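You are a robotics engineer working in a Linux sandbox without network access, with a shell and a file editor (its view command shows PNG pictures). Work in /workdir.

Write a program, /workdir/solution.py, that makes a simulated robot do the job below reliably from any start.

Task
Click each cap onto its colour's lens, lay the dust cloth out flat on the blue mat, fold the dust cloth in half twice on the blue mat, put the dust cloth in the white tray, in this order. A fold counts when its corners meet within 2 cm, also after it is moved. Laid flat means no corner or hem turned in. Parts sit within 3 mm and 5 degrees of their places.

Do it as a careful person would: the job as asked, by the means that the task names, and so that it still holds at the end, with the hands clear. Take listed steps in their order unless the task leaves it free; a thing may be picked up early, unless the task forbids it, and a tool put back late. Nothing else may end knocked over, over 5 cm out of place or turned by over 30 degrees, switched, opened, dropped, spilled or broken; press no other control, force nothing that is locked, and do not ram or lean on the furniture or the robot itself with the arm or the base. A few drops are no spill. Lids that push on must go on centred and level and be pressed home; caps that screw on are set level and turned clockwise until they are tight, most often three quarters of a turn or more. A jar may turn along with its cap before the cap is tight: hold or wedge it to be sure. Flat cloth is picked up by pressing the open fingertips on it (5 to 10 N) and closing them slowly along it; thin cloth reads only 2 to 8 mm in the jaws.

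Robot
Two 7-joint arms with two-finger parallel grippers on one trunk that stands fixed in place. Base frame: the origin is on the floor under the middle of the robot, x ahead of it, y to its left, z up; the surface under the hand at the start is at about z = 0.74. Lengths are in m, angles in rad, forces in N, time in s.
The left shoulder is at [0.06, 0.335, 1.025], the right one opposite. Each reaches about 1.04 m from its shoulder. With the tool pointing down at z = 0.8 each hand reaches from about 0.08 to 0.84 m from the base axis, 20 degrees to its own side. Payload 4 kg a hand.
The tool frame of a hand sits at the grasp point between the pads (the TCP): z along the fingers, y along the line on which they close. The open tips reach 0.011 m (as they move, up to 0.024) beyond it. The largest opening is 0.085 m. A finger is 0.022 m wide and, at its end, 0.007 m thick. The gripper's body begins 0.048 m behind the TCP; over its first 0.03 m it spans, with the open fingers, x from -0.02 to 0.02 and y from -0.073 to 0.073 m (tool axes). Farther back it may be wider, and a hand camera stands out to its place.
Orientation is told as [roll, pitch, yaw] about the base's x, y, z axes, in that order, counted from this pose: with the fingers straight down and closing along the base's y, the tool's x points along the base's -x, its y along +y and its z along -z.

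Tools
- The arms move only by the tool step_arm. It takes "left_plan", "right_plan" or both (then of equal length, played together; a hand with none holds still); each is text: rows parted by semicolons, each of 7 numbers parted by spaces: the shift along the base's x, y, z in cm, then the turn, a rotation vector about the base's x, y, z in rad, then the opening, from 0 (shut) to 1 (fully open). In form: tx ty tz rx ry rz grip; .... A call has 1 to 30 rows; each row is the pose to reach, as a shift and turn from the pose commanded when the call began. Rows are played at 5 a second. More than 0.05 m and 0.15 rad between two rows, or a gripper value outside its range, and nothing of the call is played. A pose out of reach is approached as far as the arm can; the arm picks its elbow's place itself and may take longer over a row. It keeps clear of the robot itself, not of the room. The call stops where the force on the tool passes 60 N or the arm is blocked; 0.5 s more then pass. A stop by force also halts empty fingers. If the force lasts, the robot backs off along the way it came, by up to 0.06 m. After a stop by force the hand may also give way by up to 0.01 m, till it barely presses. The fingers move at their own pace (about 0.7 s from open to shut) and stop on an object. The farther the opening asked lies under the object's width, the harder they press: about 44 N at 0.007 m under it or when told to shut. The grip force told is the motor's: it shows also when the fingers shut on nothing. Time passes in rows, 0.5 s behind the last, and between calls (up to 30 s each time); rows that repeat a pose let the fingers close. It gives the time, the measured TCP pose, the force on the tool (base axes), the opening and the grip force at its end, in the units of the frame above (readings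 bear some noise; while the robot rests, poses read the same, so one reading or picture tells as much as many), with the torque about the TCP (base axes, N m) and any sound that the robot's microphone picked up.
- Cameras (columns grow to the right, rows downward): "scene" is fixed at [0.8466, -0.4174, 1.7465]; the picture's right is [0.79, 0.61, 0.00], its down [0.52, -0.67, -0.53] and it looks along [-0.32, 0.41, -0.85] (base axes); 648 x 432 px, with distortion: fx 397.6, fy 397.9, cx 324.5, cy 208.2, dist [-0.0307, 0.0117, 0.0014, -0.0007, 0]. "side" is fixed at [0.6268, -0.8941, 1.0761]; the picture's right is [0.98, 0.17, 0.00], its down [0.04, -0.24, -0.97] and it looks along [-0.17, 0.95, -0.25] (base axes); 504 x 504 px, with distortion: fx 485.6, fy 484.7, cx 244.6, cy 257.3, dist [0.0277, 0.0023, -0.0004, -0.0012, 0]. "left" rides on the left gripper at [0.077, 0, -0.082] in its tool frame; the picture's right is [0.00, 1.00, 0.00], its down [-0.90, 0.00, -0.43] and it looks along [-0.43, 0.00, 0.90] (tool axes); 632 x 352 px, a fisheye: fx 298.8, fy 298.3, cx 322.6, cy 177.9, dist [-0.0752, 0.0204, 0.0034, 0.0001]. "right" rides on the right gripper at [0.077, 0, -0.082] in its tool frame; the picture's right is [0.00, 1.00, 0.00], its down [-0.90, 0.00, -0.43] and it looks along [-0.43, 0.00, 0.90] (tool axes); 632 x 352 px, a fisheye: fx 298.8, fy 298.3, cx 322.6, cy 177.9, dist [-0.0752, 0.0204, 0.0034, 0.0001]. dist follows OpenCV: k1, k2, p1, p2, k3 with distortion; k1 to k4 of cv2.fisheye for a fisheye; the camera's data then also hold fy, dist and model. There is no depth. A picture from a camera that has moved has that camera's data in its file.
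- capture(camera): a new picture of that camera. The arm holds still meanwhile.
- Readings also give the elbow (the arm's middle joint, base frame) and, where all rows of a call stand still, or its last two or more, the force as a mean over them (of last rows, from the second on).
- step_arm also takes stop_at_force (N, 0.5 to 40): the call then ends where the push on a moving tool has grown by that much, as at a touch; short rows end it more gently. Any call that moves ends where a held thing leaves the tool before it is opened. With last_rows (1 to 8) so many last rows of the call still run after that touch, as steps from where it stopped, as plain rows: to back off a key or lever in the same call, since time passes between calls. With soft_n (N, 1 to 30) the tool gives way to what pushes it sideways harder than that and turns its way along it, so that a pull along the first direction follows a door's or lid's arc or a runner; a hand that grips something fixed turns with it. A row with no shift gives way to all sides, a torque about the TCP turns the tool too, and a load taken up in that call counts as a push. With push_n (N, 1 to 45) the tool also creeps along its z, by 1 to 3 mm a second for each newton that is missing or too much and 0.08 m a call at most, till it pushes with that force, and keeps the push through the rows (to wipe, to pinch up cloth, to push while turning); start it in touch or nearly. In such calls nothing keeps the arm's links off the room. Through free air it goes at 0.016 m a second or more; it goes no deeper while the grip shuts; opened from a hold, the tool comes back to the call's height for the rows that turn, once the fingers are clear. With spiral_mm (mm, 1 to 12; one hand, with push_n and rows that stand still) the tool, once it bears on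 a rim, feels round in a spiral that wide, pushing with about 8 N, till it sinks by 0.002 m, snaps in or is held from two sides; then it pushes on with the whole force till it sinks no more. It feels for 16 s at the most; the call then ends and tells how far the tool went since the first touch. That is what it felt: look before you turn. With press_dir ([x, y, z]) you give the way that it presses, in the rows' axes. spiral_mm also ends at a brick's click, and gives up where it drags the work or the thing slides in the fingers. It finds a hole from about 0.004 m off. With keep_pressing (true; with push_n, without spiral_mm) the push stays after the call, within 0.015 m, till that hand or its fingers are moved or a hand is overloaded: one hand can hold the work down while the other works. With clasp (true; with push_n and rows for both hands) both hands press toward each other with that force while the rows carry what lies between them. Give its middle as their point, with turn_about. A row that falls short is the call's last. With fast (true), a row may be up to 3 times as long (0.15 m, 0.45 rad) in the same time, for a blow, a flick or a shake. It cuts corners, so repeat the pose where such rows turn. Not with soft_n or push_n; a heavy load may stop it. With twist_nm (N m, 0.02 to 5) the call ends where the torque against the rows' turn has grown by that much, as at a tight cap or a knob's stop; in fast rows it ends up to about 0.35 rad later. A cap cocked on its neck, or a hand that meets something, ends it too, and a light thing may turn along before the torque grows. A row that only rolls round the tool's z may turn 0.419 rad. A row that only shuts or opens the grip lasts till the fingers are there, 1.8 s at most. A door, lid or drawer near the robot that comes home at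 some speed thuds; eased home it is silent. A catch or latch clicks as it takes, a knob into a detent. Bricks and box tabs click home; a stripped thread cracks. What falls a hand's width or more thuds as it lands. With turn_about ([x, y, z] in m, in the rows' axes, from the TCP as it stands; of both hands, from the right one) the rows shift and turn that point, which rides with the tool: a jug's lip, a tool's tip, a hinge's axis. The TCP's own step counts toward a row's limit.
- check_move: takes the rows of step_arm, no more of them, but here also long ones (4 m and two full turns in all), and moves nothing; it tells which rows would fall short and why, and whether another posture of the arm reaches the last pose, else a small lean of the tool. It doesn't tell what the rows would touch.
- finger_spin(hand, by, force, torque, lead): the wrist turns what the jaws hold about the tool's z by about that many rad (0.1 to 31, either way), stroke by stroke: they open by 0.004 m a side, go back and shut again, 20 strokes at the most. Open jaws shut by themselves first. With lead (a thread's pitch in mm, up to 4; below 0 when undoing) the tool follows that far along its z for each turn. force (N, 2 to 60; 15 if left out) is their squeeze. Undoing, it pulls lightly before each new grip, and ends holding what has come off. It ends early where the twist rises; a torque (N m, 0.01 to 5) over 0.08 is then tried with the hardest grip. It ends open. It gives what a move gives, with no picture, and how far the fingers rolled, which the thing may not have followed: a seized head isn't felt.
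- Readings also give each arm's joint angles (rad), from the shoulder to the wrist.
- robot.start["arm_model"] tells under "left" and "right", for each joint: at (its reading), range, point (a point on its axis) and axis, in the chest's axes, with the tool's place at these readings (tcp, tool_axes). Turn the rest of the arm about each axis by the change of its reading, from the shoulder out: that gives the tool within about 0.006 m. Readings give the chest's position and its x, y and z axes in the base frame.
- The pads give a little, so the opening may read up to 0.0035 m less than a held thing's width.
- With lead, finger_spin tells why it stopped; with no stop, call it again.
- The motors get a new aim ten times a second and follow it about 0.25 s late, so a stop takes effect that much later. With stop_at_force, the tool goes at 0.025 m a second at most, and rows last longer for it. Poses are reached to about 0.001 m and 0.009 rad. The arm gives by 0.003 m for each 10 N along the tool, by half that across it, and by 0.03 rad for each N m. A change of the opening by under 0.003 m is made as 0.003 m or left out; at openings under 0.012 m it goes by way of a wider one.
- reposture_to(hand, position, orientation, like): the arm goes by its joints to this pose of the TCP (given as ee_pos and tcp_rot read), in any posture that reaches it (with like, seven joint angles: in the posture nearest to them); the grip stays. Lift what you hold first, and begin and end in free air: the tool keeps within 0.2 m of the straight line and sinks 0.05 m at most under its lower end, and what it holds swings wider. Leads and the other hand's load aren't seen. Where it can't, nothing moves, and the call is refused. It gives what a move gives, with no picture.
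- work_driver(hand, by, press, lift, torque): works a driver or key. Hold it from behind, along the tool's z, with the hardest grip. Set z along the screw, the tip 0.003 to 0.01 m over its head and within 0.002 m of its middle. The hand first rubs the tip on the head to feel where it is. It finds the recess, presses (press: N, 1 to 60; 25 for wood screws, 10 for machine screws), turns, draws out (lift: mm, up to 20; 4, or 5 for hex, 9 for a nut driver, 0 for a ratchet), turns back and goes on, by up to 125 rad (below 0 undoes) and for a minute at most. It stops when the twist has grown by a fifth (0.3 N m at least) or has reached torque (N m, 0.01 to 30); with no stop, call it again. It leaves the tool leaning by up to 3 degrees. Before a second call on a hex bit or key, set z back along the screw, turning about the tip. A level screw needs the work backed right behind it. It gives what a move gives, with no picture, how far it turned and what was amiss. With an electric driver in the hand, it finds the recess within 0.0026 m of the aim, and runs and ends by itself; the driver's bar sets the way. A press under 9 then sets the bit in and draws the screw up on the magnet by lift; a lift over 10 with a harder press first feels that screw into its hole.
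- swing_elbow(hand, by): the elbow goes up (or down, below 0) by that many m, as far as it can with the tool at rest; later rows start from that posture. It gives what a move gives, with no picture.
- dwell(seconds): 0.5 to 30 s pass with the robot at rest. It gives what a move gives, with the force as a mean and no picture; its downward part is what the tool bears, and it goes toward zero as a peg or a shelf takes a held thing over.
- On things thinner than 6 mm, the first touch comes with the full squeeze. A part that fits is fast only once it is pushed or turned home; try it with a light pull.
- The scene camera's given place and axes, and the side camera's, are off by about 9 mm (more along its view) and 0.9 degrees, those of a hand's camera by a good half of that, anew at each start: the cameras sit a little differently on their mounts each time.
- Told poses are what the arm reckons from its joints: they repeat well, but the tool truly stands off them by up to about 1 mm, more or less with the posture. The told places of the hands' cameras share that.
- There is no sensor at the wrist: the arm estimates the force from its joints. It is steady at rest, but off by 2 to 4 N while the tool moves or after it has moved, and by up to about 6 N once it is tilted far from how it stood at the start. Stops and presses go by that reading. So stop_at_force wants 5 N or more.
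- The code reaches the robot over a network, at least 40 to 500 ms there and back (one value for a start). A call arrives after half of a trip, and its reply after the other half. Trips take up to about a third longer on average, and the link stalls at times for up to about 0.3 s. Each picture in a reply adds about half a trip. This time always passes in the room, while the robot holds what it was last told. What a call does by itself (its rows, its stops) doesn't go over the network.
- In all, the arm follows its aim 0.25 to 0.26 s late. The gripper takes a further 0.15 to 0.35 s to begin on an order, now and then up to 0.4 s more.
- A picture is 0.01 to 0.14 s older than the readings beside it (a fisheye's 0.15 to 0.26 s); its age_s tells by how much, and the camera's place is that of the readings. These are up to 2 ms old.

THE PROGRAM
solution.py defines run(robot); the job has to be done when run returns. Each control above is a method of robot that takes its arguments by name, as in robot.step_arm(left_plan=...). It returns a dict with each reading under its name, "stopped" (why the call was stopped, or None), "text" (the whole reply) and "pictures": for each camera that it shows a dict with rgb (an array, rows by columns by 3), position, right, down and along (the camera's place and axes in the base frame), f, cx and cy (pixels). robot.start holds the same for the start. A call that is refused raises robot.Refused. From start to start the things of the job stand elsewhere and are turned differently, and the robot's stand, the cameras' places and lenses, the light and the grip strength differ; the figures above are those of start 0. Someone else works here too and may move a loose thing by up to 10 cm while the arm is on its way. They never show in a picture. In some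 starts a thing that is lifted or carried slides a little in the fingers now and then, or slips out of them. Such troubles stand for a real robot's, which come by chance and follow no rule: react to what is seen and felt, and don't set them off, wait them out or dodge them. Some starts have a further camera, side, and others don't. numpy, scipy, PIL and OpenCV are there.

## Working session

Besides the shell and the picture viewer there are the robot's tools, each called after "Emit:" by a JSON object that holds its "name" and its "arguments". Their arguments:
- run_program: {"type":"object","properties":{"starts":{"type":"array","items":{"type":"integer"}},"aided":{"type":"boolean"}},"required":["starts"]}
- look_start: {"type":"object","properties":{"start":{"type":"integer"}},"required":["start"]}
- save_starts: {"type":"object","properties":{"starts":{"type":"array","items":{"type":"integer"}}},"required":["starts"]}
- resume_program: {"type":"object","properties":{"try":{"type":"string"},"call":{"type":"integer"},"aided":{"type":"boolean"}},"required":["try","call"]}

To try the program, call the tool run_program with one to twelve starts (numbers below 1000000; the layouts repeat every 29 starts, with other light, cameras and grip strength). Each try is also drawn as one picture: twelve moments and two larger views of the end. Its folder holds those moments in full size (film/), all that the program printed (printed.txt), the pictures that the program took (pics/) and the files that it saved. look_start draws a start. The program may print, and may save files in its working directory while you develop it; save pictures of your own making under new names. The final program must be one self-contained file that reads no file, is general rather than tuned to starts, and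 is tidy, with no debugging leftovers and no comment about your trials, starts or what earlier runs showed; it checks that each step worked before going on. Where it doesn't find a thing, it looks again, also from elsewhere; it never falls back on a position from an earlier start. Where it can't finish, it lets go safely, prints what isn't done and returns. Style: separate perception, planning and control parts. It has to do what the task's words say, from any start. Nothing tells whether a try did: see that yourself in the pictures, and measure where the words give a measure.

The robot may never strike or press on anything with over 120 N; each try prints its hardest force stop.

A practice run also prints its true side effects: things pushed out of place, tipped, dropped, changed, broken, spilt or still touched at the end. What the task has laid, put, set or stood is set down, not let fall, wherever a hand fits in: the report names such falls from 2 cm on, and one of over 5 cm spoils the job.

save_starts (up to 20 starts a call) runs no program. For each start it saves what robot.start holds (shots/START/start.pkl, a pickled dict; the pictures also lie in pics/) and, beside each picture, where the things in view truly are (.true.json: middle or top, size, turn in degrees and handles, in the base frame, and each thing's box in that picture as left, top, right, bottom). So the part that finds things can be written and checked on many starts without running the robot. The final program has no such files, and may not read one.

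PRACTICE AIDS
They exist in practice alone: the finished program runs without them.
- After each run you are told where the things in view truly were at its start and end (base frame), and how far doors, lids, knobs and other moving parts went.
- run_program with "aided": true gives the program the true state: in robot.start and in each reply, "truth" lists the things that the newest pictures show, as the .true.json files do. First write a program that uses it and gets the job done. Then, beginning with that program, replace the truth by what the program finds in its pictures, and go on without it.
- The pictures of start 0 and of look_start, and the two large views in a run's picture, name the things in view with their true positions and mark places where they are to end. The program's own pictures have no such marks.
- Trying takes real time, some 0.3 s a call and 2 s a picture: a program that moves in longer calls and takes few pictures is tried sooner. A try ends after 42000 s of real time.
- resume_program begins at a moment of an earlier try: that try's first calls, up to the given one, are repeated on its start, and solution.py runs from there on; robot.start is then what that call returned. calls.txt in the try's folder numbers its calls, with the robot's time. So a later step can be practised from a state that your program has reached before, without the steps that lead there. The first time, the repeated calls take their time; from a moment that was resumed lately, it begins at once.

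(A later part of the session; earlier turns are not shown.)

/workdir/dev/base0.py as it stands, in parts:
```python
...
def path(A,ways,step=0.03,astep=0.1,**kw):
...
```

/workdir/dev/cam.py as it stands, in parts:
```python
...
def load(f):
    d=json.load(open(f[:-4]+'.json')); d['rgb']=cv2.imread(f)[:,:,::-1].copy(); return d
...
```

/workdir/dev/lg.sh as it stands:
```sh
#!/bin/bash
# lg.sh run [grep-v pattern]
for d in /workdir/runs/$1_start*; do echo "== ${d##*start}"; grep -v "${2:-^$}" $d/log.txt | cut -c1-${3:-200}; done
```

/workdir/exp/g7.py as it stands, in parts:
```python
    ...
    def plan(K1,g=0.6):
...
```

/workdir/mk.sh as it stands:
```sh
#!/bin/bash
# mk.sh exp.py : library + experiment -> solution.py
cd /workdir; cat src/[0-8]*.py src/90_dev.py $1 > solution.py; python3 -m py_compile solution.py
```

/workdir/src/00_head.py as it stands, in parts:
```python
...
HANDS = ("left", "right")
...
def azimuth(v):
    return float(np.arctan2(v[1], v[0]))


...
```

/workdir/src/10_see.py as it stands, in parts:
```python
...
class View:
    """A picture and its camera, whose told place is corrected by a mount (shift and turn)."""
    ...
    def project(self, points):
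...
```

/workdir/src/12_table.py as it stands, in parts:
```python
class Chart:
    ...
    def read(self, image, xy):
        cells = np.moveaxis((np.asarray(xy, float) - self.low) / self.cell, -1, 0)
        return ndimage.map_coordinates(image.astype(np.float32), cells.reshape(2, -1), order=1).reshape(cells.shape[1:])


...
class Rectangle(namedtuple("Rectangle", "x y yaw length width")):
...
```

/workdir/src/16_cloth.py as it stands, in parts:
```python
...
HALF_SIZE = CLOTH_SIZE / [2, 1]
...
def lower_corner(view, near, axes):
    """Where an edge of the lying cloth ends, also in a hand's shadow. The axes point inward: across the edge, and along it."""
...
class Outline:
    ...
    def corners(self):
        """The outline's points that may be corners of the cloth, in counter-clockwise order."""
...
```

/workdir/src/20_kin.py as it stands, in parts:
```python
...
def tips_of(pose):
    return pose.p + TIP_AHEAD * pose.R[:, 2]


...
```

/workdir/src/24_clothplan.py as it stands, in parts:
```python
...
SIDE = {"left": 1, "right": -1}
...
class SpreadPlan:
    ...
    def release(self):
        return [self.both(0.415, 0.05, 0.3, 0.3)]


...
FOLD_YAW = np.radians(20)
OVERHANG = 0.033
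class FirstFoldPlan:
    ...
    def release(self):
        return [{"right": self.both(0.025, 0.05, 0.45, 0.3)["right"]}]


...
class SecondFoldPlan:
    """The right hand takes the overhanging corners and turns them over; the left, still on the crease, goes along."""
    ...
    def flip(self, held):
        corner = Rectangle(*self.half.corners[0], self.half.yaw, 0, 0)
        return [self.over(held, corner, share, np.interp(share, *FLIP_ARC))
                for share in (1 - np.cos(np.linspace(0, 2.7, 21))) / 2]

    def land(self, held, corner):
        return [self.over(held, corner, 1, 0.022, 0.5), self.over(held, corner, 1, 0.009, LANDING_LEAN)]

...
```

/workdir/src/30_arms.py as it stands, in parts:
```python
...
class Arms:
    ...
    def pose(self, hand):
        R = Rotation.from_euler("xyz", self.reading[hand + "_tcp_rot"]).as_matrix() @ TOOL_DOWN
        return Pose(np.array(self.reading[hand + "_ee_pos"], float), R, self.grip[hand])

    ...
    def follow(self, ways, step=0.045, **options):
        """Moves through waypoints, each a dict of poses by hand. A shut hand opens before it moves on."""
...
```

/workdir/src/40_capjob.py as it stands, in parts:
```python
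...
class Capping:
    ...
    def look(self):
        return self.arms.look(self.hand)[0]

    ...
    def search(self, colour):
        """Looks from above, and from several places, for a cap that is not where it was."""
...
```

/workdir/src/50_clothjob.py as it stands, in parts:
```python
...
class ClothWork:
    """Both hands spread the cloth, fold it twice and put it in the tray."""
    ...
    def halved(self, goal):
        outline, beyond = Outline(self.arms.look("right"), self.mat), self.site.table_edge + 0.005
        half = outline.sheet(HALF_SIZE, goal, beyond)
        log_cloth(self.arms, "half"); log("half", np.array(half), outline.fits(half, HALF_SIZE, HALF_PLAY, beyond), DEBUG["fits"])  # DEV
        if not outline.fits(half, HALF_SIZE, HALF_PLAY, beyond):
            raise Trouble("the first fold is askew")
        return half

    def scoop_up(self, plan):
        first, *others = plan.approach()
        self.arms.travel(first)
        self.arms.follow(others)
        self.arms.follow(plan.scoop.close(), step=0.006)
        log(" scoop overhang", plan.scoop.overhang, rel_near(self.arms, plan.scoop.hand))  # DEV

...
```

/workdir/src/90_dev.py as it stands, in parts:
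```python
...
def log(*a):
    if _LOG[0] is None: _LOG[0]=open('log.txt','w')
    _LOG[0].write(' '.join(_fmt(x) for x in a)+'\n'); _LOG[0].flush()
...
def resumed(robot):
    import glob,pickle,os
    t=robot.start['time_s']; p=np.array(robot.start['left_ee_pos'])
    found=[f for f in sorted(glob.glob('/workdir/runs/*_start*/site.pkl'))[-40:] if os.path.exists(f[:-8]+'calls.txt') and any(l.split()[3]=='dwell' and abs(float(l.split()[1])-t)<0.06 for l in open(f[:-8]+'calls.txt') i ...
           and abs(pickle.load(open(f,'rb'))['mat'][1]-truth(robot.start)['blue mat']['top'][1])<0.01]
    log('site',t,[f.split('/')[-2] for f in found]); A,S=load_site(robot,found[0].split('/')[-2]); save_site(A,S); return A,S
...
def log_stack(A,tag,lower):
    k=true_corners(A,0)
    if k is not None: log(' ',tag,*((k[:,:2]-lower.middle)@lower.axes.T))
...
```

View /workdir/v/a.png

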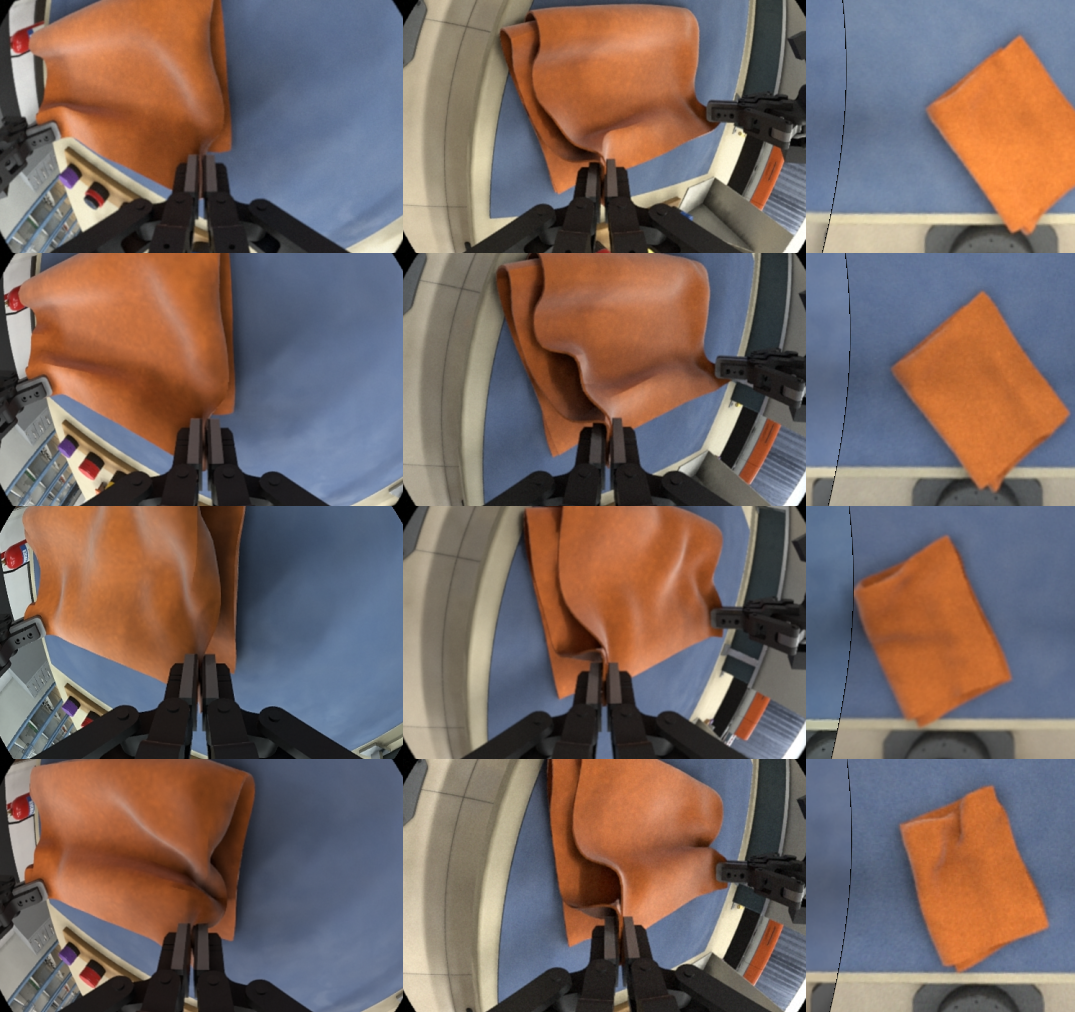

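```bash
cd /workdir && for d in runs/08[6-9]_start* runs/090_start*; do [ -f $d/log.txt ] && python3 - $d <<'EOF'
import sys,re
t=open(sys.argv[1]+'/log.txt').read()
L=[l.strip()[:95] for l in t.split('\n') if re.search(r'VARIANT|rot |released|lower|folded \[',l)]
print(sys.argv[1][5:].replace('_start','/'),' | '.join(re.sub(r' area.*','',l).replace('000','') for l in L[:4]))
EOF
done; sed -n '/def over/,/def release/p' src_bak_089/24_clothplan.py | head -32
```

```text
086/0 VARIANT 5 0.0080 | folded [543 -35 520 197 147]
086/11 VARIANT 4 0.0020 | folded [554 -31 454 196 148]
086/13 VARIANT 6 0.0020 | folded [540 -41 669 198 151]
086/17 VARIANT 9 0.0080 | folded [550 -41 495 200 149]
086/21 VARIANT 8 0.0020 | folded [545 -29 579 202 150] | folded [627 387 -31 200 148]
086/4 VARIANT 3 0.0080 | folded [552 -79 492 198 150]
086/6 VARIANT 2 0.0020 | folded [548 -132 597 198 158]
086/8 VARIANT 7 0.0080 | folded [576 -72 335 195 158]
087/11 
088/13 
089/1 VARIANT 13 1 | FLIP 0 (0.0120 1) start [2.8 3.3] moved [-1.7 6.2] rot -2 err [-0.3 -0.8] drag [-15.5 -9.5] gap | FLIP 1 (0.0240 1) start [-9.6 20] moved [0.8 -3.1] rot -18 err [-0.2 -1.3] drag [-23 11.5] gap  | FLIP 2 (0 1.1200) start [-11.3 26] moved [0.4 -6.7] rot -2 err [0.6 -0.9] drag [-12.2 -3.8] gap
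089/14 VARIANT 11 5 | FLIP 0 (0 1.2500) start [2.6 1.5] moved [-7.7 11.7] rot -4 err [-0.4 0.5] drag [-12.5 -2.8] gap | FLIP 1 (0 1) start [-21 31] moved [-0.6 -13.7] rot -3 err [-1.3 2.0] drag [-25 -9.2] gap [8.6 - | FLIP 2 (0.0120 1) start [-24 32] moved [-0.2 -8.5] rot -8 err [-1.2 1.3] drag [-35 -6.7] gap [1
089/19 VARIANT 12 0 | FLIP 0 (0 1) start [0.1 1.8] moved [-1.9 -1.9] rot 0 err [-2.5 -1.1] drag [-14.3 -24] gap [-0.4 | FLIP 1 (0.0120 1) start [-14.1 19.8] moved [1.3 -3.3] rot -1 err [-1.9 0.5] drag [-14.5 -3.9] g | FLIP 2 (0.0240 1) start [-18.2 25] moved [1.0 -1.5] rot -1 err [-1.0 -0.7] drag [-18.7 -2.2] ga
089/7 VARIANT 10 4 | FLIP 0 (0.0120 1.1200) start [0.6 3.8] moved [-0.9 11.1] rot -1 err [-0.0 -0.4] drag [-9.0 -4.1 | FLIP 1 (0 1.2500) start [-5.4 26] moved [0.8 -2.0] rot -2 err [-0.2 -0.4] drag [-6.6 -3.4] gap  | FLIP 2 (0 1) start [-10.1 35] moved [0.8 -2.0] rot -5 err [-0.4 -0.4] drag [-15.1 3.6] gap [-1.
090/17 short rot 1 [-4.9 -8.0] [16.8 37] [14.9 40] [-4.9 -8.0] | released [-16.9 -18.1] [-3.9 6.8] [-18.4 8.7] [-16.9 -18.1] | folded [551 -37 355 201 150] | folded [643 491 -32 198 162]
def overview_pose(hand, mat):
    return Pose(np.array([mat.x - 0.06, mat.y + SIDE[hand] * 0.16, TABLE_Z + 0.33]), tool(SIDE[hand] * np.pi / 2, -0.25), 1)


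def aside_pose(hand, mat):
    return Pose(np.array([mat.x - 0.2, SIDE[hand] * 0.45, TABLE_Z + 0.28]), tool(SIDE[hand] * np.pi / 2), 1)


def looking_pose(xy, yaw, height):
    """The pose whose camera looks down on a place, clear of the fingers."""
    return Pose(point(xy + 0.054 * heading(yaw), TABLE_Z + height), tool(yaw, -0.25), 1)


def tray_poses(mat):
    """For each hand, a pose from which its camera sees the table to the left of the mat."""
    beside = mat.middle + [-0.03, mat.width / 2 + 0.14]
    return {"left": looking_pose(beside, np.pi / 2, 0.3),
            "right": tips_at("right", beside - [0.08, 0.27], 0.27, tool(-np.pi / 2, 0.1), 1)}


def nip_at(hand, xy, yaw, opening):
    """The pinch in reach, both fingertips level, that tilts and turns least from a yaw; None where there is none."""
    options = [(turned, tilt) for turned in (0, -0.17, 0.17, -0.35, 0.35) for tilt in np.arange(-0.75, 0.31, 0.025)]
    for turned, tilt in sorted(options, key=lambda option: 0.35 * abs(option[0]) + abs(option[1])):
        nip = Nip(xy, yaw + turned, tilt, opening)
        if wrist_distance(hand, *nip_pose(nip, 0.04)[:2]) <= WRIST_REACH + 0.005:
            return nip
    return None


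def nip_pose(nip, height):
    """The pose with the fingers' lowest edges at a height over the pinch."""
```

```bash
cd /workdir && cat > exp/r19.py <<'EOF'
def half_goal(S):
    o=np.array([S.table_edge-OVERHANG,min(0.15,S.mat.y+0.17)]); return Rectangle(*(o+HALF_SIZE*[0.5,-0.5]@Rectangle(0,0,FOLD_YAW,0,0).axes),FOLD_YAW,*HALF_SIZE)
def corner_seen(W,half):
    left,right=(lower_corner(view,near,half.axes*[[-SIDE[hand]],[1]]) for hand,view,near in zip(HANDS,W.arms.look(*HANDS),half.corners[[1,0]]))
    return Rectangle(*right,azimuth(left-right),0,0)
def run(robot):
    A,S=resumed(robot); W=ClothWork(A,S)
    try:
        half=W.halved(half_goal(S)); plan=SecondFoldPlan(half,S.table_edge); W.scoop_up(plan)
        held={h:tips_of(A.pose(h))[:2] for h in HANDS}; ways=plan.flip(held); ref=Rectangle(*half.corners[0],half.yaw,0,0)
        for a,b in ((0,9),(9,12),(12,15),(15,18),(18,21)):
            A.follow(ways[a:b],step=0.045); log_stack(A,'row %d'%b,ref); A.look('left','right','scene')
        corner=corner_seen(W,half); log('rot %.1f'%np.degrees(corner.yaw-half.yaw))
        landing=plan.land(held,corner)
        A.follow(landing[:1],step=0.015); log_stack(A,'land1',corner); A.follow(landing[1:],step=0.015); log_stack(A,'land2',corner); A.look('left','right','scene')
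        rel_=plan.release(landing[-1]); A.follow(rel_[:-2],step=0.015); log_stack(A,'opened',corner);  A.follow(rel_[-2:-1],step=0.015); log_stack(A,'r up',corner); A.look('left','right','scene')
        A.follow(rel_[-1:],step=0.015); log_stack(A,'l up',corner); A.look('left','right','scene')
    except Exception as t:
        import traceback; log('CRASH',traceback.format_exc()[-600:])
EOF
./mk.sh exp/r19.py
cat > dev/film.py <<'EOF'
import sys; sys.path.insert(0,'/workdir/dev')
from lib import *
r=glob.glob(f'/workdir/runs/{sys.argv[1]}_start*')[0]; n=int(sys.argv[2]); m=pickle.load(open(r+'/site.pkl','rb'))['mat']; cols=[]
for l,rr,sc in zip(*(sorted(glob.glob(f'{r}/pics/*{c}.png'))[-n:] for c in ('left','right','scene'))):
    v=View(load(sc),np.zeros(6)); c=v.project(np.array([0.54,m[1]-0.01,0.78])); k=np.linalg.norm(v.told_place-[0.54,m[1],0.78]); w=int(0.36*v.focal[0]/k)
    s=cv2.resize(cv2.getRectSubPix(v.rgb[:,:,::-1].copy(),(w,int(w*0.75)),tuple(map(float,c))),(320,240),interpolation=cv2.INTER_CUBIC)
    cols.append(np.vstack([cv2.resize(cv2.imread(f)[:,60:572],(320,220),interpolation=cv2.INTER_AREA) for f in (l,rr)]+[s]))
cols+=[cols[0]*0]*(-len(cols)%4)
cv2.imwrite('/workdir/v/a.png',np.vstack([np.hstack(cols[i:i+4]) for i in range(0,len(cols),4)]))
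EOF
```

```text
(no output)
```

Emit:
{"name": "resume_program", "arguments": {"try": "122_start26", "call": 249, "aided": true}}

```text
start 26: the program ran to its end; ended at 428 s after 51 calls; force stops 0; side effects: none; picture: runs/123_start26/film.png
truly, at the start (base frame, m): purple lens cap middle [0.732, -0.282, 0.746], turned 120.0 degrees; red lens cap middle [0.648, -0.287, 0.746], turned -174.0 degrees; yellow lens cap middle [0.447, -0.266, 0.746], turned -52.0 degrees; green lens cap middle [0.497, -0.421, 0.746], turned 167.0 degrees; blue lens cap middle [0.566, -0.297, 0.746], turned -166.0 degrees; dust cloth middle [0.639, 0.078, 0.751], its own corners [[0.485, -0.102, 0.743], [0.642, -0.056, 0.743], [0.8, 0.25, 0.761], [0.658, 0.205, 0.743]], 39% lying open; blue mat top [0.675, 0.09, 0.742], turned -90.0 degrees; white tray top [0.68, 0.485, 0.744], turned -87.0 degrees; chamber cover middle [0.58, -0.47, 0.757], turned -90.0 degrees
truly, at the end (base frame, m): purple lens cap middle [0.503, -0.22, 0.776], turned 114.0 degrees; red lens cap middle [0.607, -0.371, 0.746], turned -178.0 degrees; yellow lens cap middle [0.611, -0.22, 0.79], turned -39.0 degrees; green lens cap middle [0.67, -0.22, 0.778], turned -130.0 degrees; blue lens cap middle [0.733, -0.22, 0.786], turned -169.0 degrees; dust cloth middle [0.545, -0.039, 0.747], its own corners [[0.51, -0.143, 0.744], [0.52, -0.153, 0.745], [0.523, -0.154, 0.743], [0.512, -0.143, 0.746]], 28% lying open; blue mat top [0.675, 0.09, 0.742], turned -90.0 degrees; white tray top [0.68, 0.485, 0.744], turned -87.0 degrees; chamber cover middle [0.58, -0.47, 0.757], turned -90.0 degrees; scrap tray middle [0.72, -0.47, 0.751], turned -90.0 degrees
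```

```bash
cd /workdir && dev/lg.sh 123 "site\|half" 150; python3 dev/film.py 123 9; python3 dev/film.py 123 9 && python3 - <<'EOF'
import cv2,numpy as np
a=cv2.imread('/workdir/v/a.png'); c=[a[680*(i//4):680*(i//4+1),320*(i%4):320*(i%4+1)] for i in range(9)]; c.pop(4)
cv2.imwrite('/workdir/v/a.png',np.vstack([np.hstack(c[:4]),np.hstack(c[4:])]))
EOF
```

```text
== 26
 scoop overhang 0.0351 (r c1 w2.9 [-12.6 0.1 -19.4])
  row 9 [-4.1 4.8] [26 219] [27 219] [-4.1 4.8]
  row 12 [-3.9 2.5] [24 160] [24 159] [-3.9 2.5]
  row 15 [-3.0 2.1] [18.8 102] [18.4 101] [-3.9 2.5]
  row 18 [-3.0 2.1] [13.2 53] [12.4 51] [-3.4 1.2]
  row 21 [-3.0 2.1] [7.6 19.4] [6.3 18.8] [-2.0 -0.5]
rot 7.9
  land1 [-2.9 -6.5] [10.1 5.5] [10.1 5.5] [-1.8 -8.4]
  land2 [-3.5 -7.3] [24 6.7] [23 5.8] [-1.4 -9.7]
  opened [4.4 -9.7] [-0.7 5.0] [0.3 6.7] [5.6 -11.6]
  r up [3.0 -10.1] [7.3 -24] [9.4 -27] [5.6 -11.6]
  l up [3.9 -10.6] [7.3 -24] [9.4 -27] [5.6 -11.6]Traceback (most recent call last):
  File "<stdin>", line 3, in <module>
    return _nx.concatenate(arrs, 1, dtype=dtype, casting=casting)
           ~~~~~~~~~~~~~~~^^^^^^^^^^^^^^^^^^^^^^^^^^^^^^^^^^^^^^^
ValueError: all the input array dimensions except for the concatenation axis must match exactly, but along dimension 0, the array at index 0 has size 680 and the array at index 3 has size 0
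```

View /workdir/v/a.png

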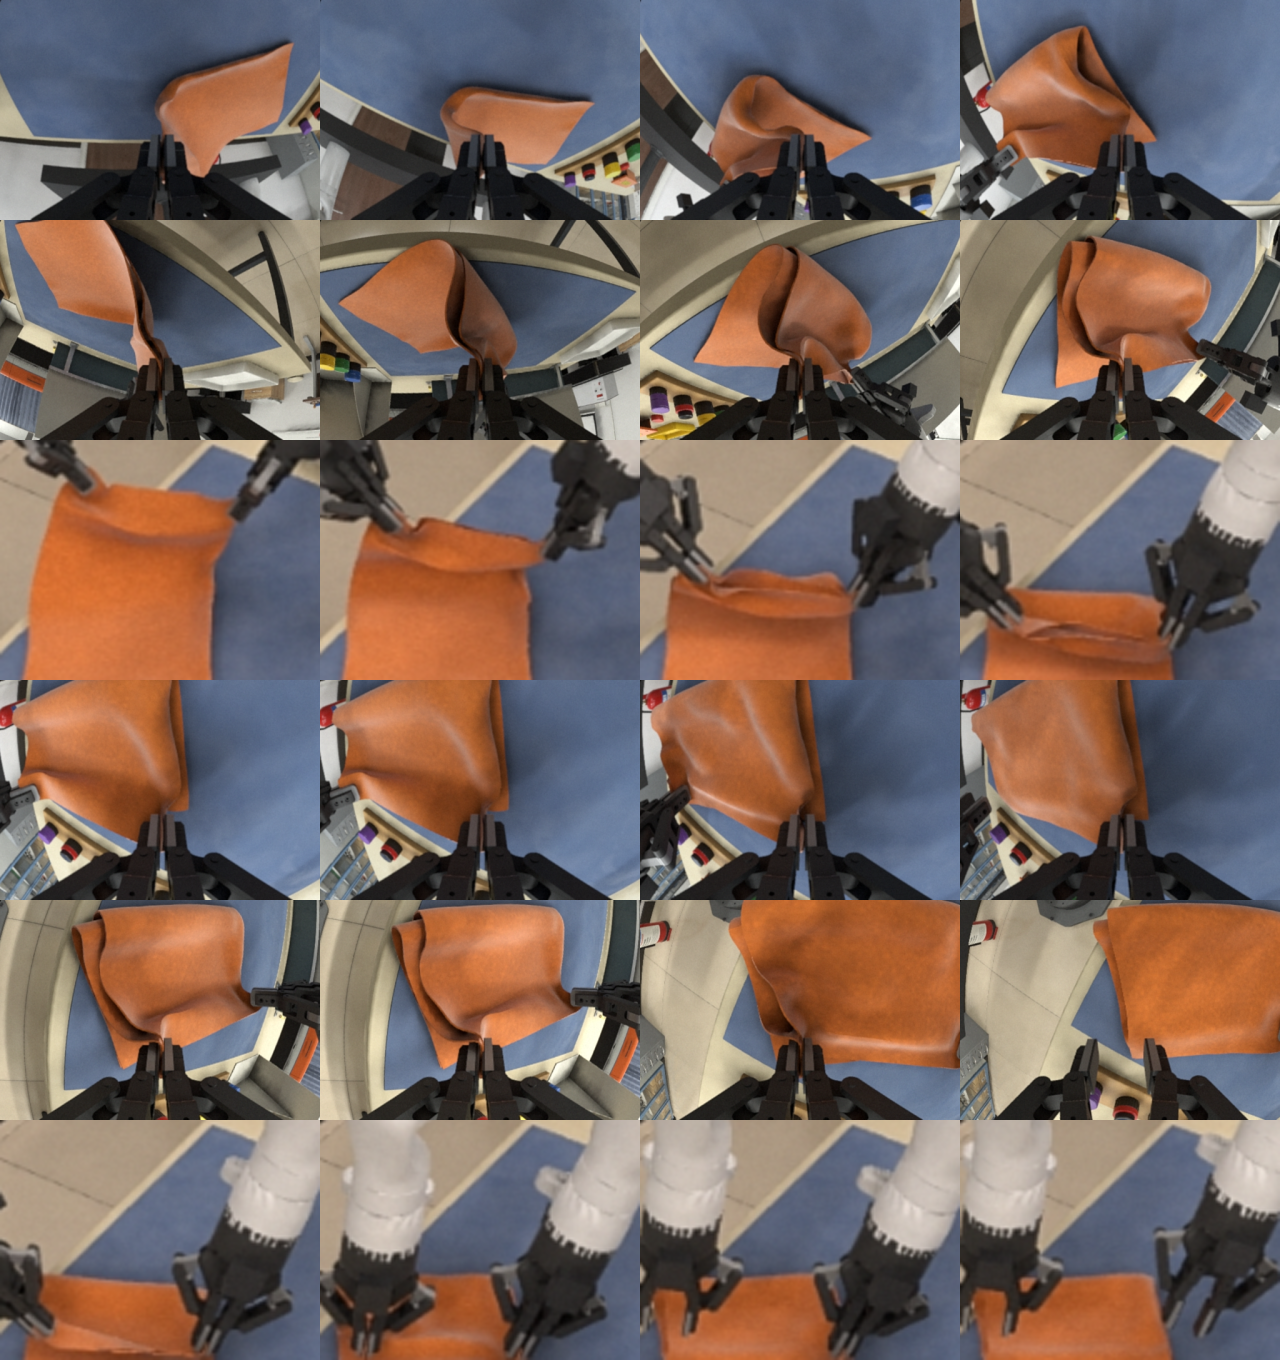

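```bash
cd /workdir && wc -l src/*.py && cat mk.sh && cat src/00_head.py && cat src/50_clothjob.py
```

```text
   68 src/00_head.py
   97 src/10_see.py
  124 src/12_table.py
  172 src/14_caps.py
  162 src/16_cloth.py
   45 src/18_tray.py
  109 src/20_kin.py
   20 src/21_survey.py
   70 src/22_capplan.py
  322 src/24_clothplan.py
  118 src/30_arms.py
   37 src/35_site.py
  212 src/40_capjob.py
  307 src/50_clothjob.py
   28 src/60_run.py
   96 src/90_dev.py
 1987 total
#!/bin/bash
# mk.sh exp.py : library + experiment -> solution.py
cd /workdir; cat src/[0-8]*.py src/90_dev.py $1 > solution.py; python3 -m py_compile solution.py
"""Caps the lenses, spreads the dust cloth, folds it twice and puts it in the tray."""
import re
from collections import namedtuple
from contextlib import suppress

import cv2
import numpy as np
from scipy import ndimage
from scipy.spatial.transform import Rotation

HANDS = ("left", "right")
UP = np.array([0.0, 0.0, 1.0])
TABLE_Z = 0.74
MAT_Z = 0.742

DEBUG = {}  # DEV
Pose = namedtuple("Pose", "p R grip")


class Trouble(Exception):
    """A step did not go as planned."""


def unit(v):
    v = np.asarray(v, float)
    return v / np.linalg.norm(v)


def heading(angle):
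    return np.array([np.cos(angle), np.sin(angle)])


def azimuth(v):
    return float(np.arctan2(v[1], v[0]))


def wrap(angle, period=2 * np.pi):
    return (angle + period / 2) % period - period / 2


def point(xy, z):
    return np.array([xy[0], xy[1], z], float)


def turn(vector):
    return Rotation.from_rotvec(vector).as_matrix()


def turn_between(first, second):
    return Rotation.from_matrix(second @ first.T).as_rotvec()


def fit(errors, guess, spread, tolerances):
    """Least squares that ignores outliers; each value is expected within its spread of the guess."""
    guess, spread = np.array(guess, float), np.array(spread, float)
    values = guess.copy()
    for tolerance in tolerances:
        error = errors(values)
        slopes = np.column_stack([(errors(values + step) - error) * 100 for step in np.diag(spread) / 100])
        weighted = slopes.T * (0.1 * tolerance ** 2 / (tolerance ** 2 + error ** 2) ** 2)
        values -= spread * np.linalg.solve(weighted @ slopes + np.eye(len(values)),
                                           weighted @ error + (values - guess) / spread)
    return values


def narrowing(first, last, steps=12):
    return [*np.geomspace(first, last, steps), last, last]



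# ---------------------------------------------------------------------------
# Control: the cloth
# ---------------------------------------------------------------------------

PLEAT_WIDTHS = (0.00175, 0.0045)
STACK_WIDTHS = (0.0035, 0.008)
CLOTH_TRIES = 12


class ClothWork:
    """Both hands spread the cloth, fold it twice and put it in the tray."""

    def __init__(self, arms, site):
        self.arms, self.site, self.mat = arms, site, site.mat
        self.tray = None
        self.folds = 0
        self.spreads = 0
        self.shakes = 0

    def finish(self):
        """Goes on from wherever a trouble has left the cloth; gives the steps that are left undone."""
        for _ in range(CLOTH_TRIES):
            try:
                if self.folds < 2:
                    self.fold_again(self.fold_once(*self.lay_flat()))
                self.stow()
                return []
            except Trouble as trouble:
                print(f"cloth: {trouble}")
                log("TROUBLE", trouble); log_cloth(self.arms, "then")  # DEV
                self.let_go()
        return ["folding the cloth"] * (self.folds < 2) + ["putting the cloth in the tray"]

    def lift(self, hands, height):
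        self.arms.follow([{hand: pose._replace(p=pose.p + height * UP) for hand in hands if (pose := self.arms.pose(hand))}])

    def rise(self):
        """Lifts the hands that are near the table."""
        low = [hand for hand in HANDS if self.arms.pose(hand).p[2] < TABLE_Z + 0.12]
        if low:
            self.lift(low, 0.07)

    def slip_off(self, hand):
        """Opens a hand and draws it back along its fingers."""
        pose = self.arms.pose(hand)
        pose = pose._replace(grip=max(pose.grip, 0.3))
        back = pose._replace(p=pose.p - 0.045 * pose.R[:, 2])
        self.arms.follow([{hand: pose}, {hand: back}, {hand: back._replace(p=point(back.p, max(back.p[2], TABLE_Z + 0.16)))}])

    def let_go(self):
        """Sets down what the hands hold, and takes them clear, as far as each of these moves succeeds."""
        aloft = [hand for hand in HANDS if self.arms.holds(hand) and tips_of(self.arms.pose(hand))[2] > MAT_Z + 0.05][:1]
        others = sorted((hand for hand in HANDS if hand not in aloft), key=lambda hand: -SIDE[hand] * self.arms.pose(hand).p[1])
        for move, hands in ((self.slip_off, others), (self.step_aside, others), (self.trail, aloft)):
            for hand in hands:
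                with suppress(Trouble):
                    move(hand)

    def step_aside(self, hand):
        self.arms.straighten(hand, aside_pose(hand, self.mat))

    def trail(self, hand):
        self.arms.follow(trailing_way(hand, self.arms.pose(hand), self.mat), step=0.035)
        self.slip_off(hand)
        self.folds = 0

    def carry(self, ways, step):
        """Moves the held cloth, and checks that the hands still have it."""
        self.arms.follow(ways, step=step)
        if not all(self.arms.holds(hand) for hand in ways[0]):
            raise Trouble("it has left the fingers")

    def look_over(self):
        """Lifts both hands over the mat and takes their pictures."""
        self.rise()
        self.arms.travel({hand: overview_pose(hand, self.mat) for hand in HANDS})
        views = self.arms.look(*HANDS)
        log_cloth(self.arms, "overview")  # DEV
        return views

    def overview(self):
        """The cloth's outline; once it has been on its way to the tray, it is looked for there too."""
        views = self.look_over()
        return Outline(views + self.look_at_tray() if self.tray else views, self.mat)

    def press_along(self, strokes, outline, radius):
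        """Presses the fingertips on the cloth, if it still lies as it did, and keeps them pressed through some poses."""
        starts = {hand: poses[0] for hand, poses in strokes.items()}
        self.arms.travel({hand: pose._replace(p=pose.p + 0.046 * UP) for hand, pose in starts.items()})
        self.arms.follow([starts], stop_at_force=15)
        if not all(outline.matches(view, tips_of(pose)[:2], radius) for view, pose in zip(self.arms.look(*starts), starts.values())):
            log(" match", DEBUG["match"])  # DEV
            raise Trouble("it has been moved")
        self.arms.play({hand: [pose._replace(p=pose.p + self.arms.pose(hand).p - poses[0].p) for pose in poses]
                        for hand, poses in strokes.items()}, push_n=9, press_dir=DOWNWARD)

    def pinch(self, nips, outline, radius):
        self.press_along({hand: [nip_pose(nip, 0.004)._replace(grip=share * nip.opening) for share in (1, 1, 0, 0)]
                          for hand, nip in nips.items()}, outline, radius)
        self.lift(nips, 0.025)
        log(" pinch", DEBUG["match"], [rel_near(self.arms, hand) for hand in nips])  # DEV

    def has_pleat(self, hand):
        return PLEAT_WIDTHS[0] < self.arms.width(hand) < PLEAT_WIDTHS[1]

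    def unpinch(self, nips):
        """Sets the pleats down and opens the fingers along the cloth, which smooths them out."""
        self.arms.follow([{hand: nip_pose(nip, 0.003)._replace(grip=0) for hand, nip in nips.items()}])
        self.arms.play({hand: [self.arms.pose(hand)._replace(grip=share * nip.opening) for share in (0, 0, 1)]
                        for hand, nip in nips.items()}, push_n=5, press_dir=DOWNWARD)
        self.lift(nips, 0.04)

    def take_corner(self, hand, corner):
        """Looks at a corner from close by and pinches it, anew after each miss; gives the corner as it was taken."""
        nip = corner_nip(hand, corner)[0]
        for attempt in range(5):
            self.arms.travel({hand: nip_pose(nip, 0.14)._replace(grip=1)})
            outline = Outline(self.arms.look(hand), self.mat)
            was = corner.xy  # DEV
            corner = outline.corner_near(corner.xy, 0.04)
            if corner is None or corner_nip(hand, corner) is None:
                raise Trouble("a corner is not where it was")
            k = true_corners(self.arms, 0); log(" corner", hand, "%.2f" % corner.flaw, "moved", corner.xy - was, "err", k is not None and min(corner.xy - k[:, :2], key=np.linalg.norm))  # DEV
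            nip = corner_nip(hand, corner)[0]
            self.pinch({hand: nip}, outline, 0.05)
            if self.has_pleat(hand) or attempt >= 2 and self.arms.holds(hand):
                return corner
            self.unpinch({hand: nip})
        raise Trouble("the fingers got no hold of a corner")

    def spread(self, corners):
        self.spreads += 1
        if hand_gap(self.arms.pose("left"), nip_pose(corner_nip("right", corners["right"])[0], 0.14)) < 0.1:
            self.arms.travel({"left": aside_pose("left", self.mat)})
        corners["right"] = self.take_corner("right", corners["right"])
        self.arms.follow([{"right": SpreadPlan(corners, self.mat).making_room("right")}])
        corners["left"] = self.take_corner("left", corners["left"])
        plan = SpreadPlan(corners, self.mat)
        self.carry(plan.hang(), 0.04)
        self.arms.follow(plan.lay(), step=0.025)
        log(" laid", [rel_near(self.arms, hand) for hand in HANDS])  # DEV
        self.arms.follow(plan.release(), step=0.012)

    def shake_out(self, outline):
        """Undoes folds and tangles, each time from another side, so that other corners show."""
        hand, nip = loose_end(outline, self.mat, -2.0 + 2.4 * self.shakes)
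        self.shakes += 1
        self.arms.travel({other: aside_pose(other, self.mat) for other in HANDS if other != hand})
        self.pinch({hand: nip}, outline, 0.05)
        if not self.arms.holds(hand):
            raise Trouble("the fingers closed on nothing")
        self.trail(hand)
        self.spreads = 0

    def slide(self, strokes):
        """Presses the shut fingertips on the cloth and slides it over the mat."""
        self.arms.travel({hand: nip_pose(start, 0.05) for hand, (start, _) in strokes.items()})
        self.arms.follow([{hand: nip_pose(start, 0.004) for hand, (start, _) in strokes.items()}])
        self.arms.play({hand: [between(nip_pose(start, 0.004), nip_pose(end, 0.004), share) for share in (0, 0, *np.linspace(0, 1, 11))]
                        for hand, (start, end) in strokes.items()}, push_n=6, press_dir=DOWNWARD)
        log(" slide", [(a.xy, b.xy - a.xy) for a, b in strokes.values()])  # DEV
        self.lift(strokes, 0.03)

    def lay_flat(self):
        """Works on the cloth till it lies flat; gives its outline and its corners."""
        smoothed = 0
        for _ in range(10):
            outline = self.overview()
            corners = outline.flat_corners()
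            log("flat?", corners is not None, DEBUG["flat"], "area %.3f" % (outline.area / CLOTH_SIZE.prod()))  # DEV
            if corners is not None and (smoothed or not self.spreads):
                self.folds = self.spreads = 0
                return outline, corners
            smoothed = smoothed + 1 if outline.area > 0.9 * CLOTH_SIZE.prod() and smoothed < 3 else 0
            if smoothed:
                self.slide(drawing_strokes(outline, self.mat))
            elif self.folds == 0 and self.spreads < 4 and (corners := short_edge(outline.corners())):
                log("spread", DEBUG["pairs"][:3], [k.xy for k in corners.values()])  # DEV
                self.spread(corners)
            else:
                self.shake_out(outline)
        raise Trouble("it does not lie flat")

    def pinch_middles(self, nips, outline):
        """Pinches the middles of edges, and checks that as much cloth lies on either side of each hand."""
        self.pinch(nips, outline, 0.2)
        for view, hand in zip(self.arms.look(*nips), nips):
            off = off_middle(view, self.mat, tips_of(self.arms.pose(hand))[:2], nips[hand].yaw)
            log(" off", hand, off, DEBUG["ends"])  # DEV
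            if not self.has_pleat(hand) or off > 0.006:
                self.unpinch(nips)
                raise Trouble("the fingers missed the middle of an edge")

    def fold_once(self, outline, corners):
        """Leaves the left hand on the crease; gives the rectangle of the halved cloth."""
        plan = FirstFoldPlan(corners, self.mat, self.site.table_edge)
        self.pinch_middles(plan.nips, outline)
        self.folds = 1
        self.carry(plan.hang(), 0.03)
        self.carry(plan.lay(), 0.025)
        self.arms.follow(plan.release(), step=0.03)
        self.lift(["right"], 0.08)
        self.arms.travel({"right": looking_pose(plan.goal.middle - 0.03 * plan.goal.axes[1], FOLD_YAW + np.pi, 0.26)})
        return self.halved(plan.goal)

    def halved(self, goal):
        outline, beyond = Outline(self.arms.look("right"), self.mat), self.site.table_edge + 0.005
        half = outline.sheet(HALF_SIZE, goal, beyond)
        log_cloth(self.arms, "half"); log("half", np.array(half), outline.fits(half, HALF_SIZE, HALF_PLAY, beyond), DEBUG["fits"])  # DEV
        if not outline.fits(half, HALF_SIZE, HALF_PLAY, beyond):
            raise Trouble("the first fold is askew")
        return half

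    def scoop_up(self, plan):
        first, *others = plan.approach()
        self.arms.travel(first)
        self.arms.follow(others)
        self.arms.follow(plan.scoop.close(), step=0.006)
        log(" scoop overhang", plan.scoop.overhang, rel_near(self.arms, plan.scoop.hand))  # DEV

    def fold_again(self, half):
        plan = SecondFoldPlan(half, self.site.table_edge)
        self.scoop_up(plan)
        if not self.has_pleat("right"):
            raise Trouble("the fingers did not get both corners")
        held = {hand: tips_of(self.arms.pose(hand))[:2] for hand in HANDS}
        self.carry(plan.flip(held), 0.045)
        left, right = (lower_corner(view, near, half.axes * [[-SIDE[hand]], [1]])
                       for hand, view, near in zip(HANDS, self.arms.look(*HANDS), half.corners[[1, 0]]))
        corner = Rectangle(*right, azimuth(left - right), 0, 0)
        log_stack(self.arms, "rot %.0f moved %s" % (np.degrees(corner.yaw - half.yaw), _fmt((corner.middle - half.corners[0]) @ half.axes.T)), corner)  # DEV
        landing = plan.land(held, corner)
        self.arms.follow(landing, step=0.015)
        self.arms.follow(plan.release(landing[-1]), step=0.015)
        log_stack(self.arms, "released", corner)  # DEV
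        self.folds = 2
        self.lift(HANDS, 0.08)
        self.arms.travel({"left": overview_pose("left", self.mat)})
        self.arms.straighten("right", overview_pose("right", self.mat))

    def quartered(self, outline):
        """The rectangle of the twice folded cloth."""
        folded = outline.sheet(QUARTER_SIZE)
        log("folded", np.array(folded), "area %.3f" % (4 * outline.area / np.prod(CLOTH_SIZE)), outline.fits(folded, QUARTER_SIZE, QUARTER_PLAY), DEBUG["fits"])  # DEV
        if not outline.fits(folded, QUARTER_SIZE, QUARTER_PLAY):
            self.folds = 1
            raise Trouble("the second fold is askew")
        return folded

    def note_tray(self, hand, view, least):
        """Keeps the tray's place if a view confirms at least that share of its outline; tells whether it does."""
        tray, confirmed = find_tray(view, self.site.mats[hand])
        log("tray", hand, tray and np.array(tray), confirmed, truth(self.arms.reading).get("white tray", {}).get("top"))  # DEV
        if confirmed >= least:
            self.tray = tray
        return confirmed >= least

    def look_at_tray(self):
        """Views of the tray: the left hand's, and the right one's too where that is not enough to tell its place."""
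        views = []
        for hand, other in (HANDS, HANDS[::-1]):
            self.arms.travel({other: aside_pose(other, self.mat)})
            self.arms.travel({hand: tray_poses(self.mat)[hand]})
            views += self.arms.look(hand)
            if self.note_tray(hand, views[-1], 0.7):
                break
        if self.tray is None:
            raise Trouble("the tray is not in sight")
        self.arms.travel({"right": aside_pose("right", self.mat)})
        return views

    def shift(self, stroke, outline):
        self.press_along(stroke, outline, 0.15)
        self.lift(stroke, 0.06)

    def lay_in_tray(self, folded, outline):
        plan = StowPlan(folded, self.site.table_edge)
        gaps(self.arms, "before", folded.yaw)  # DEV
        self.shift(plan.to_edge(), outline)
        gaps(self.arms, "drawn", STOW_YAW); log_stack(self.arms, "at", Rectangle(*plan.goal.corners[0], STOW_YAW, 0, 0))  # DEV
        self.scoop_up(plan)
        gaps(self.arms, "scooped", STOW_YAW)  # DEV
        if not STACK_WIDTHS[0] < self.arms.width("left") < STACK_WIDTHS[1]:
            raise Trouble("the fingers did not get all four corners")
        self.carry(plan.hang() + plan.carry(self.tray), 0.035)
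        self.note_tray("left", self.arms.look("left")[0], 0.5)
        self.carry(plan.lay(self.tray), 0.025)
        self.arms.follow(plan.release(self.tray))
        self.rise()

    def stow(self):
        """Goes on till the cloth is seen folded and all inside the tray."""
        views = self.look_over() + self.look_at_tray()
        for _ in range(4):
            outline = Outline(views, self.mat)
            folded = self.quartered(outline)
            gaps(self.arms, "stow", self.tray.yaw); log("in tray", self.tray.outside(outline.border).max())  # DEV
            if self.tray.outside(outline.border).max() < -0.003:
                return
            if self.tray.outside(folded.middle) < 0:
                self.shift(shifting(folded, self.tray, folded.axes @ (self.tray.middle - folded.middle) / 2), outline)
            else:
                self.lay_in_tray(folded, outline)
            views = self.look_at_tray()
        raise Trouble("it is not all inside the tray")
```

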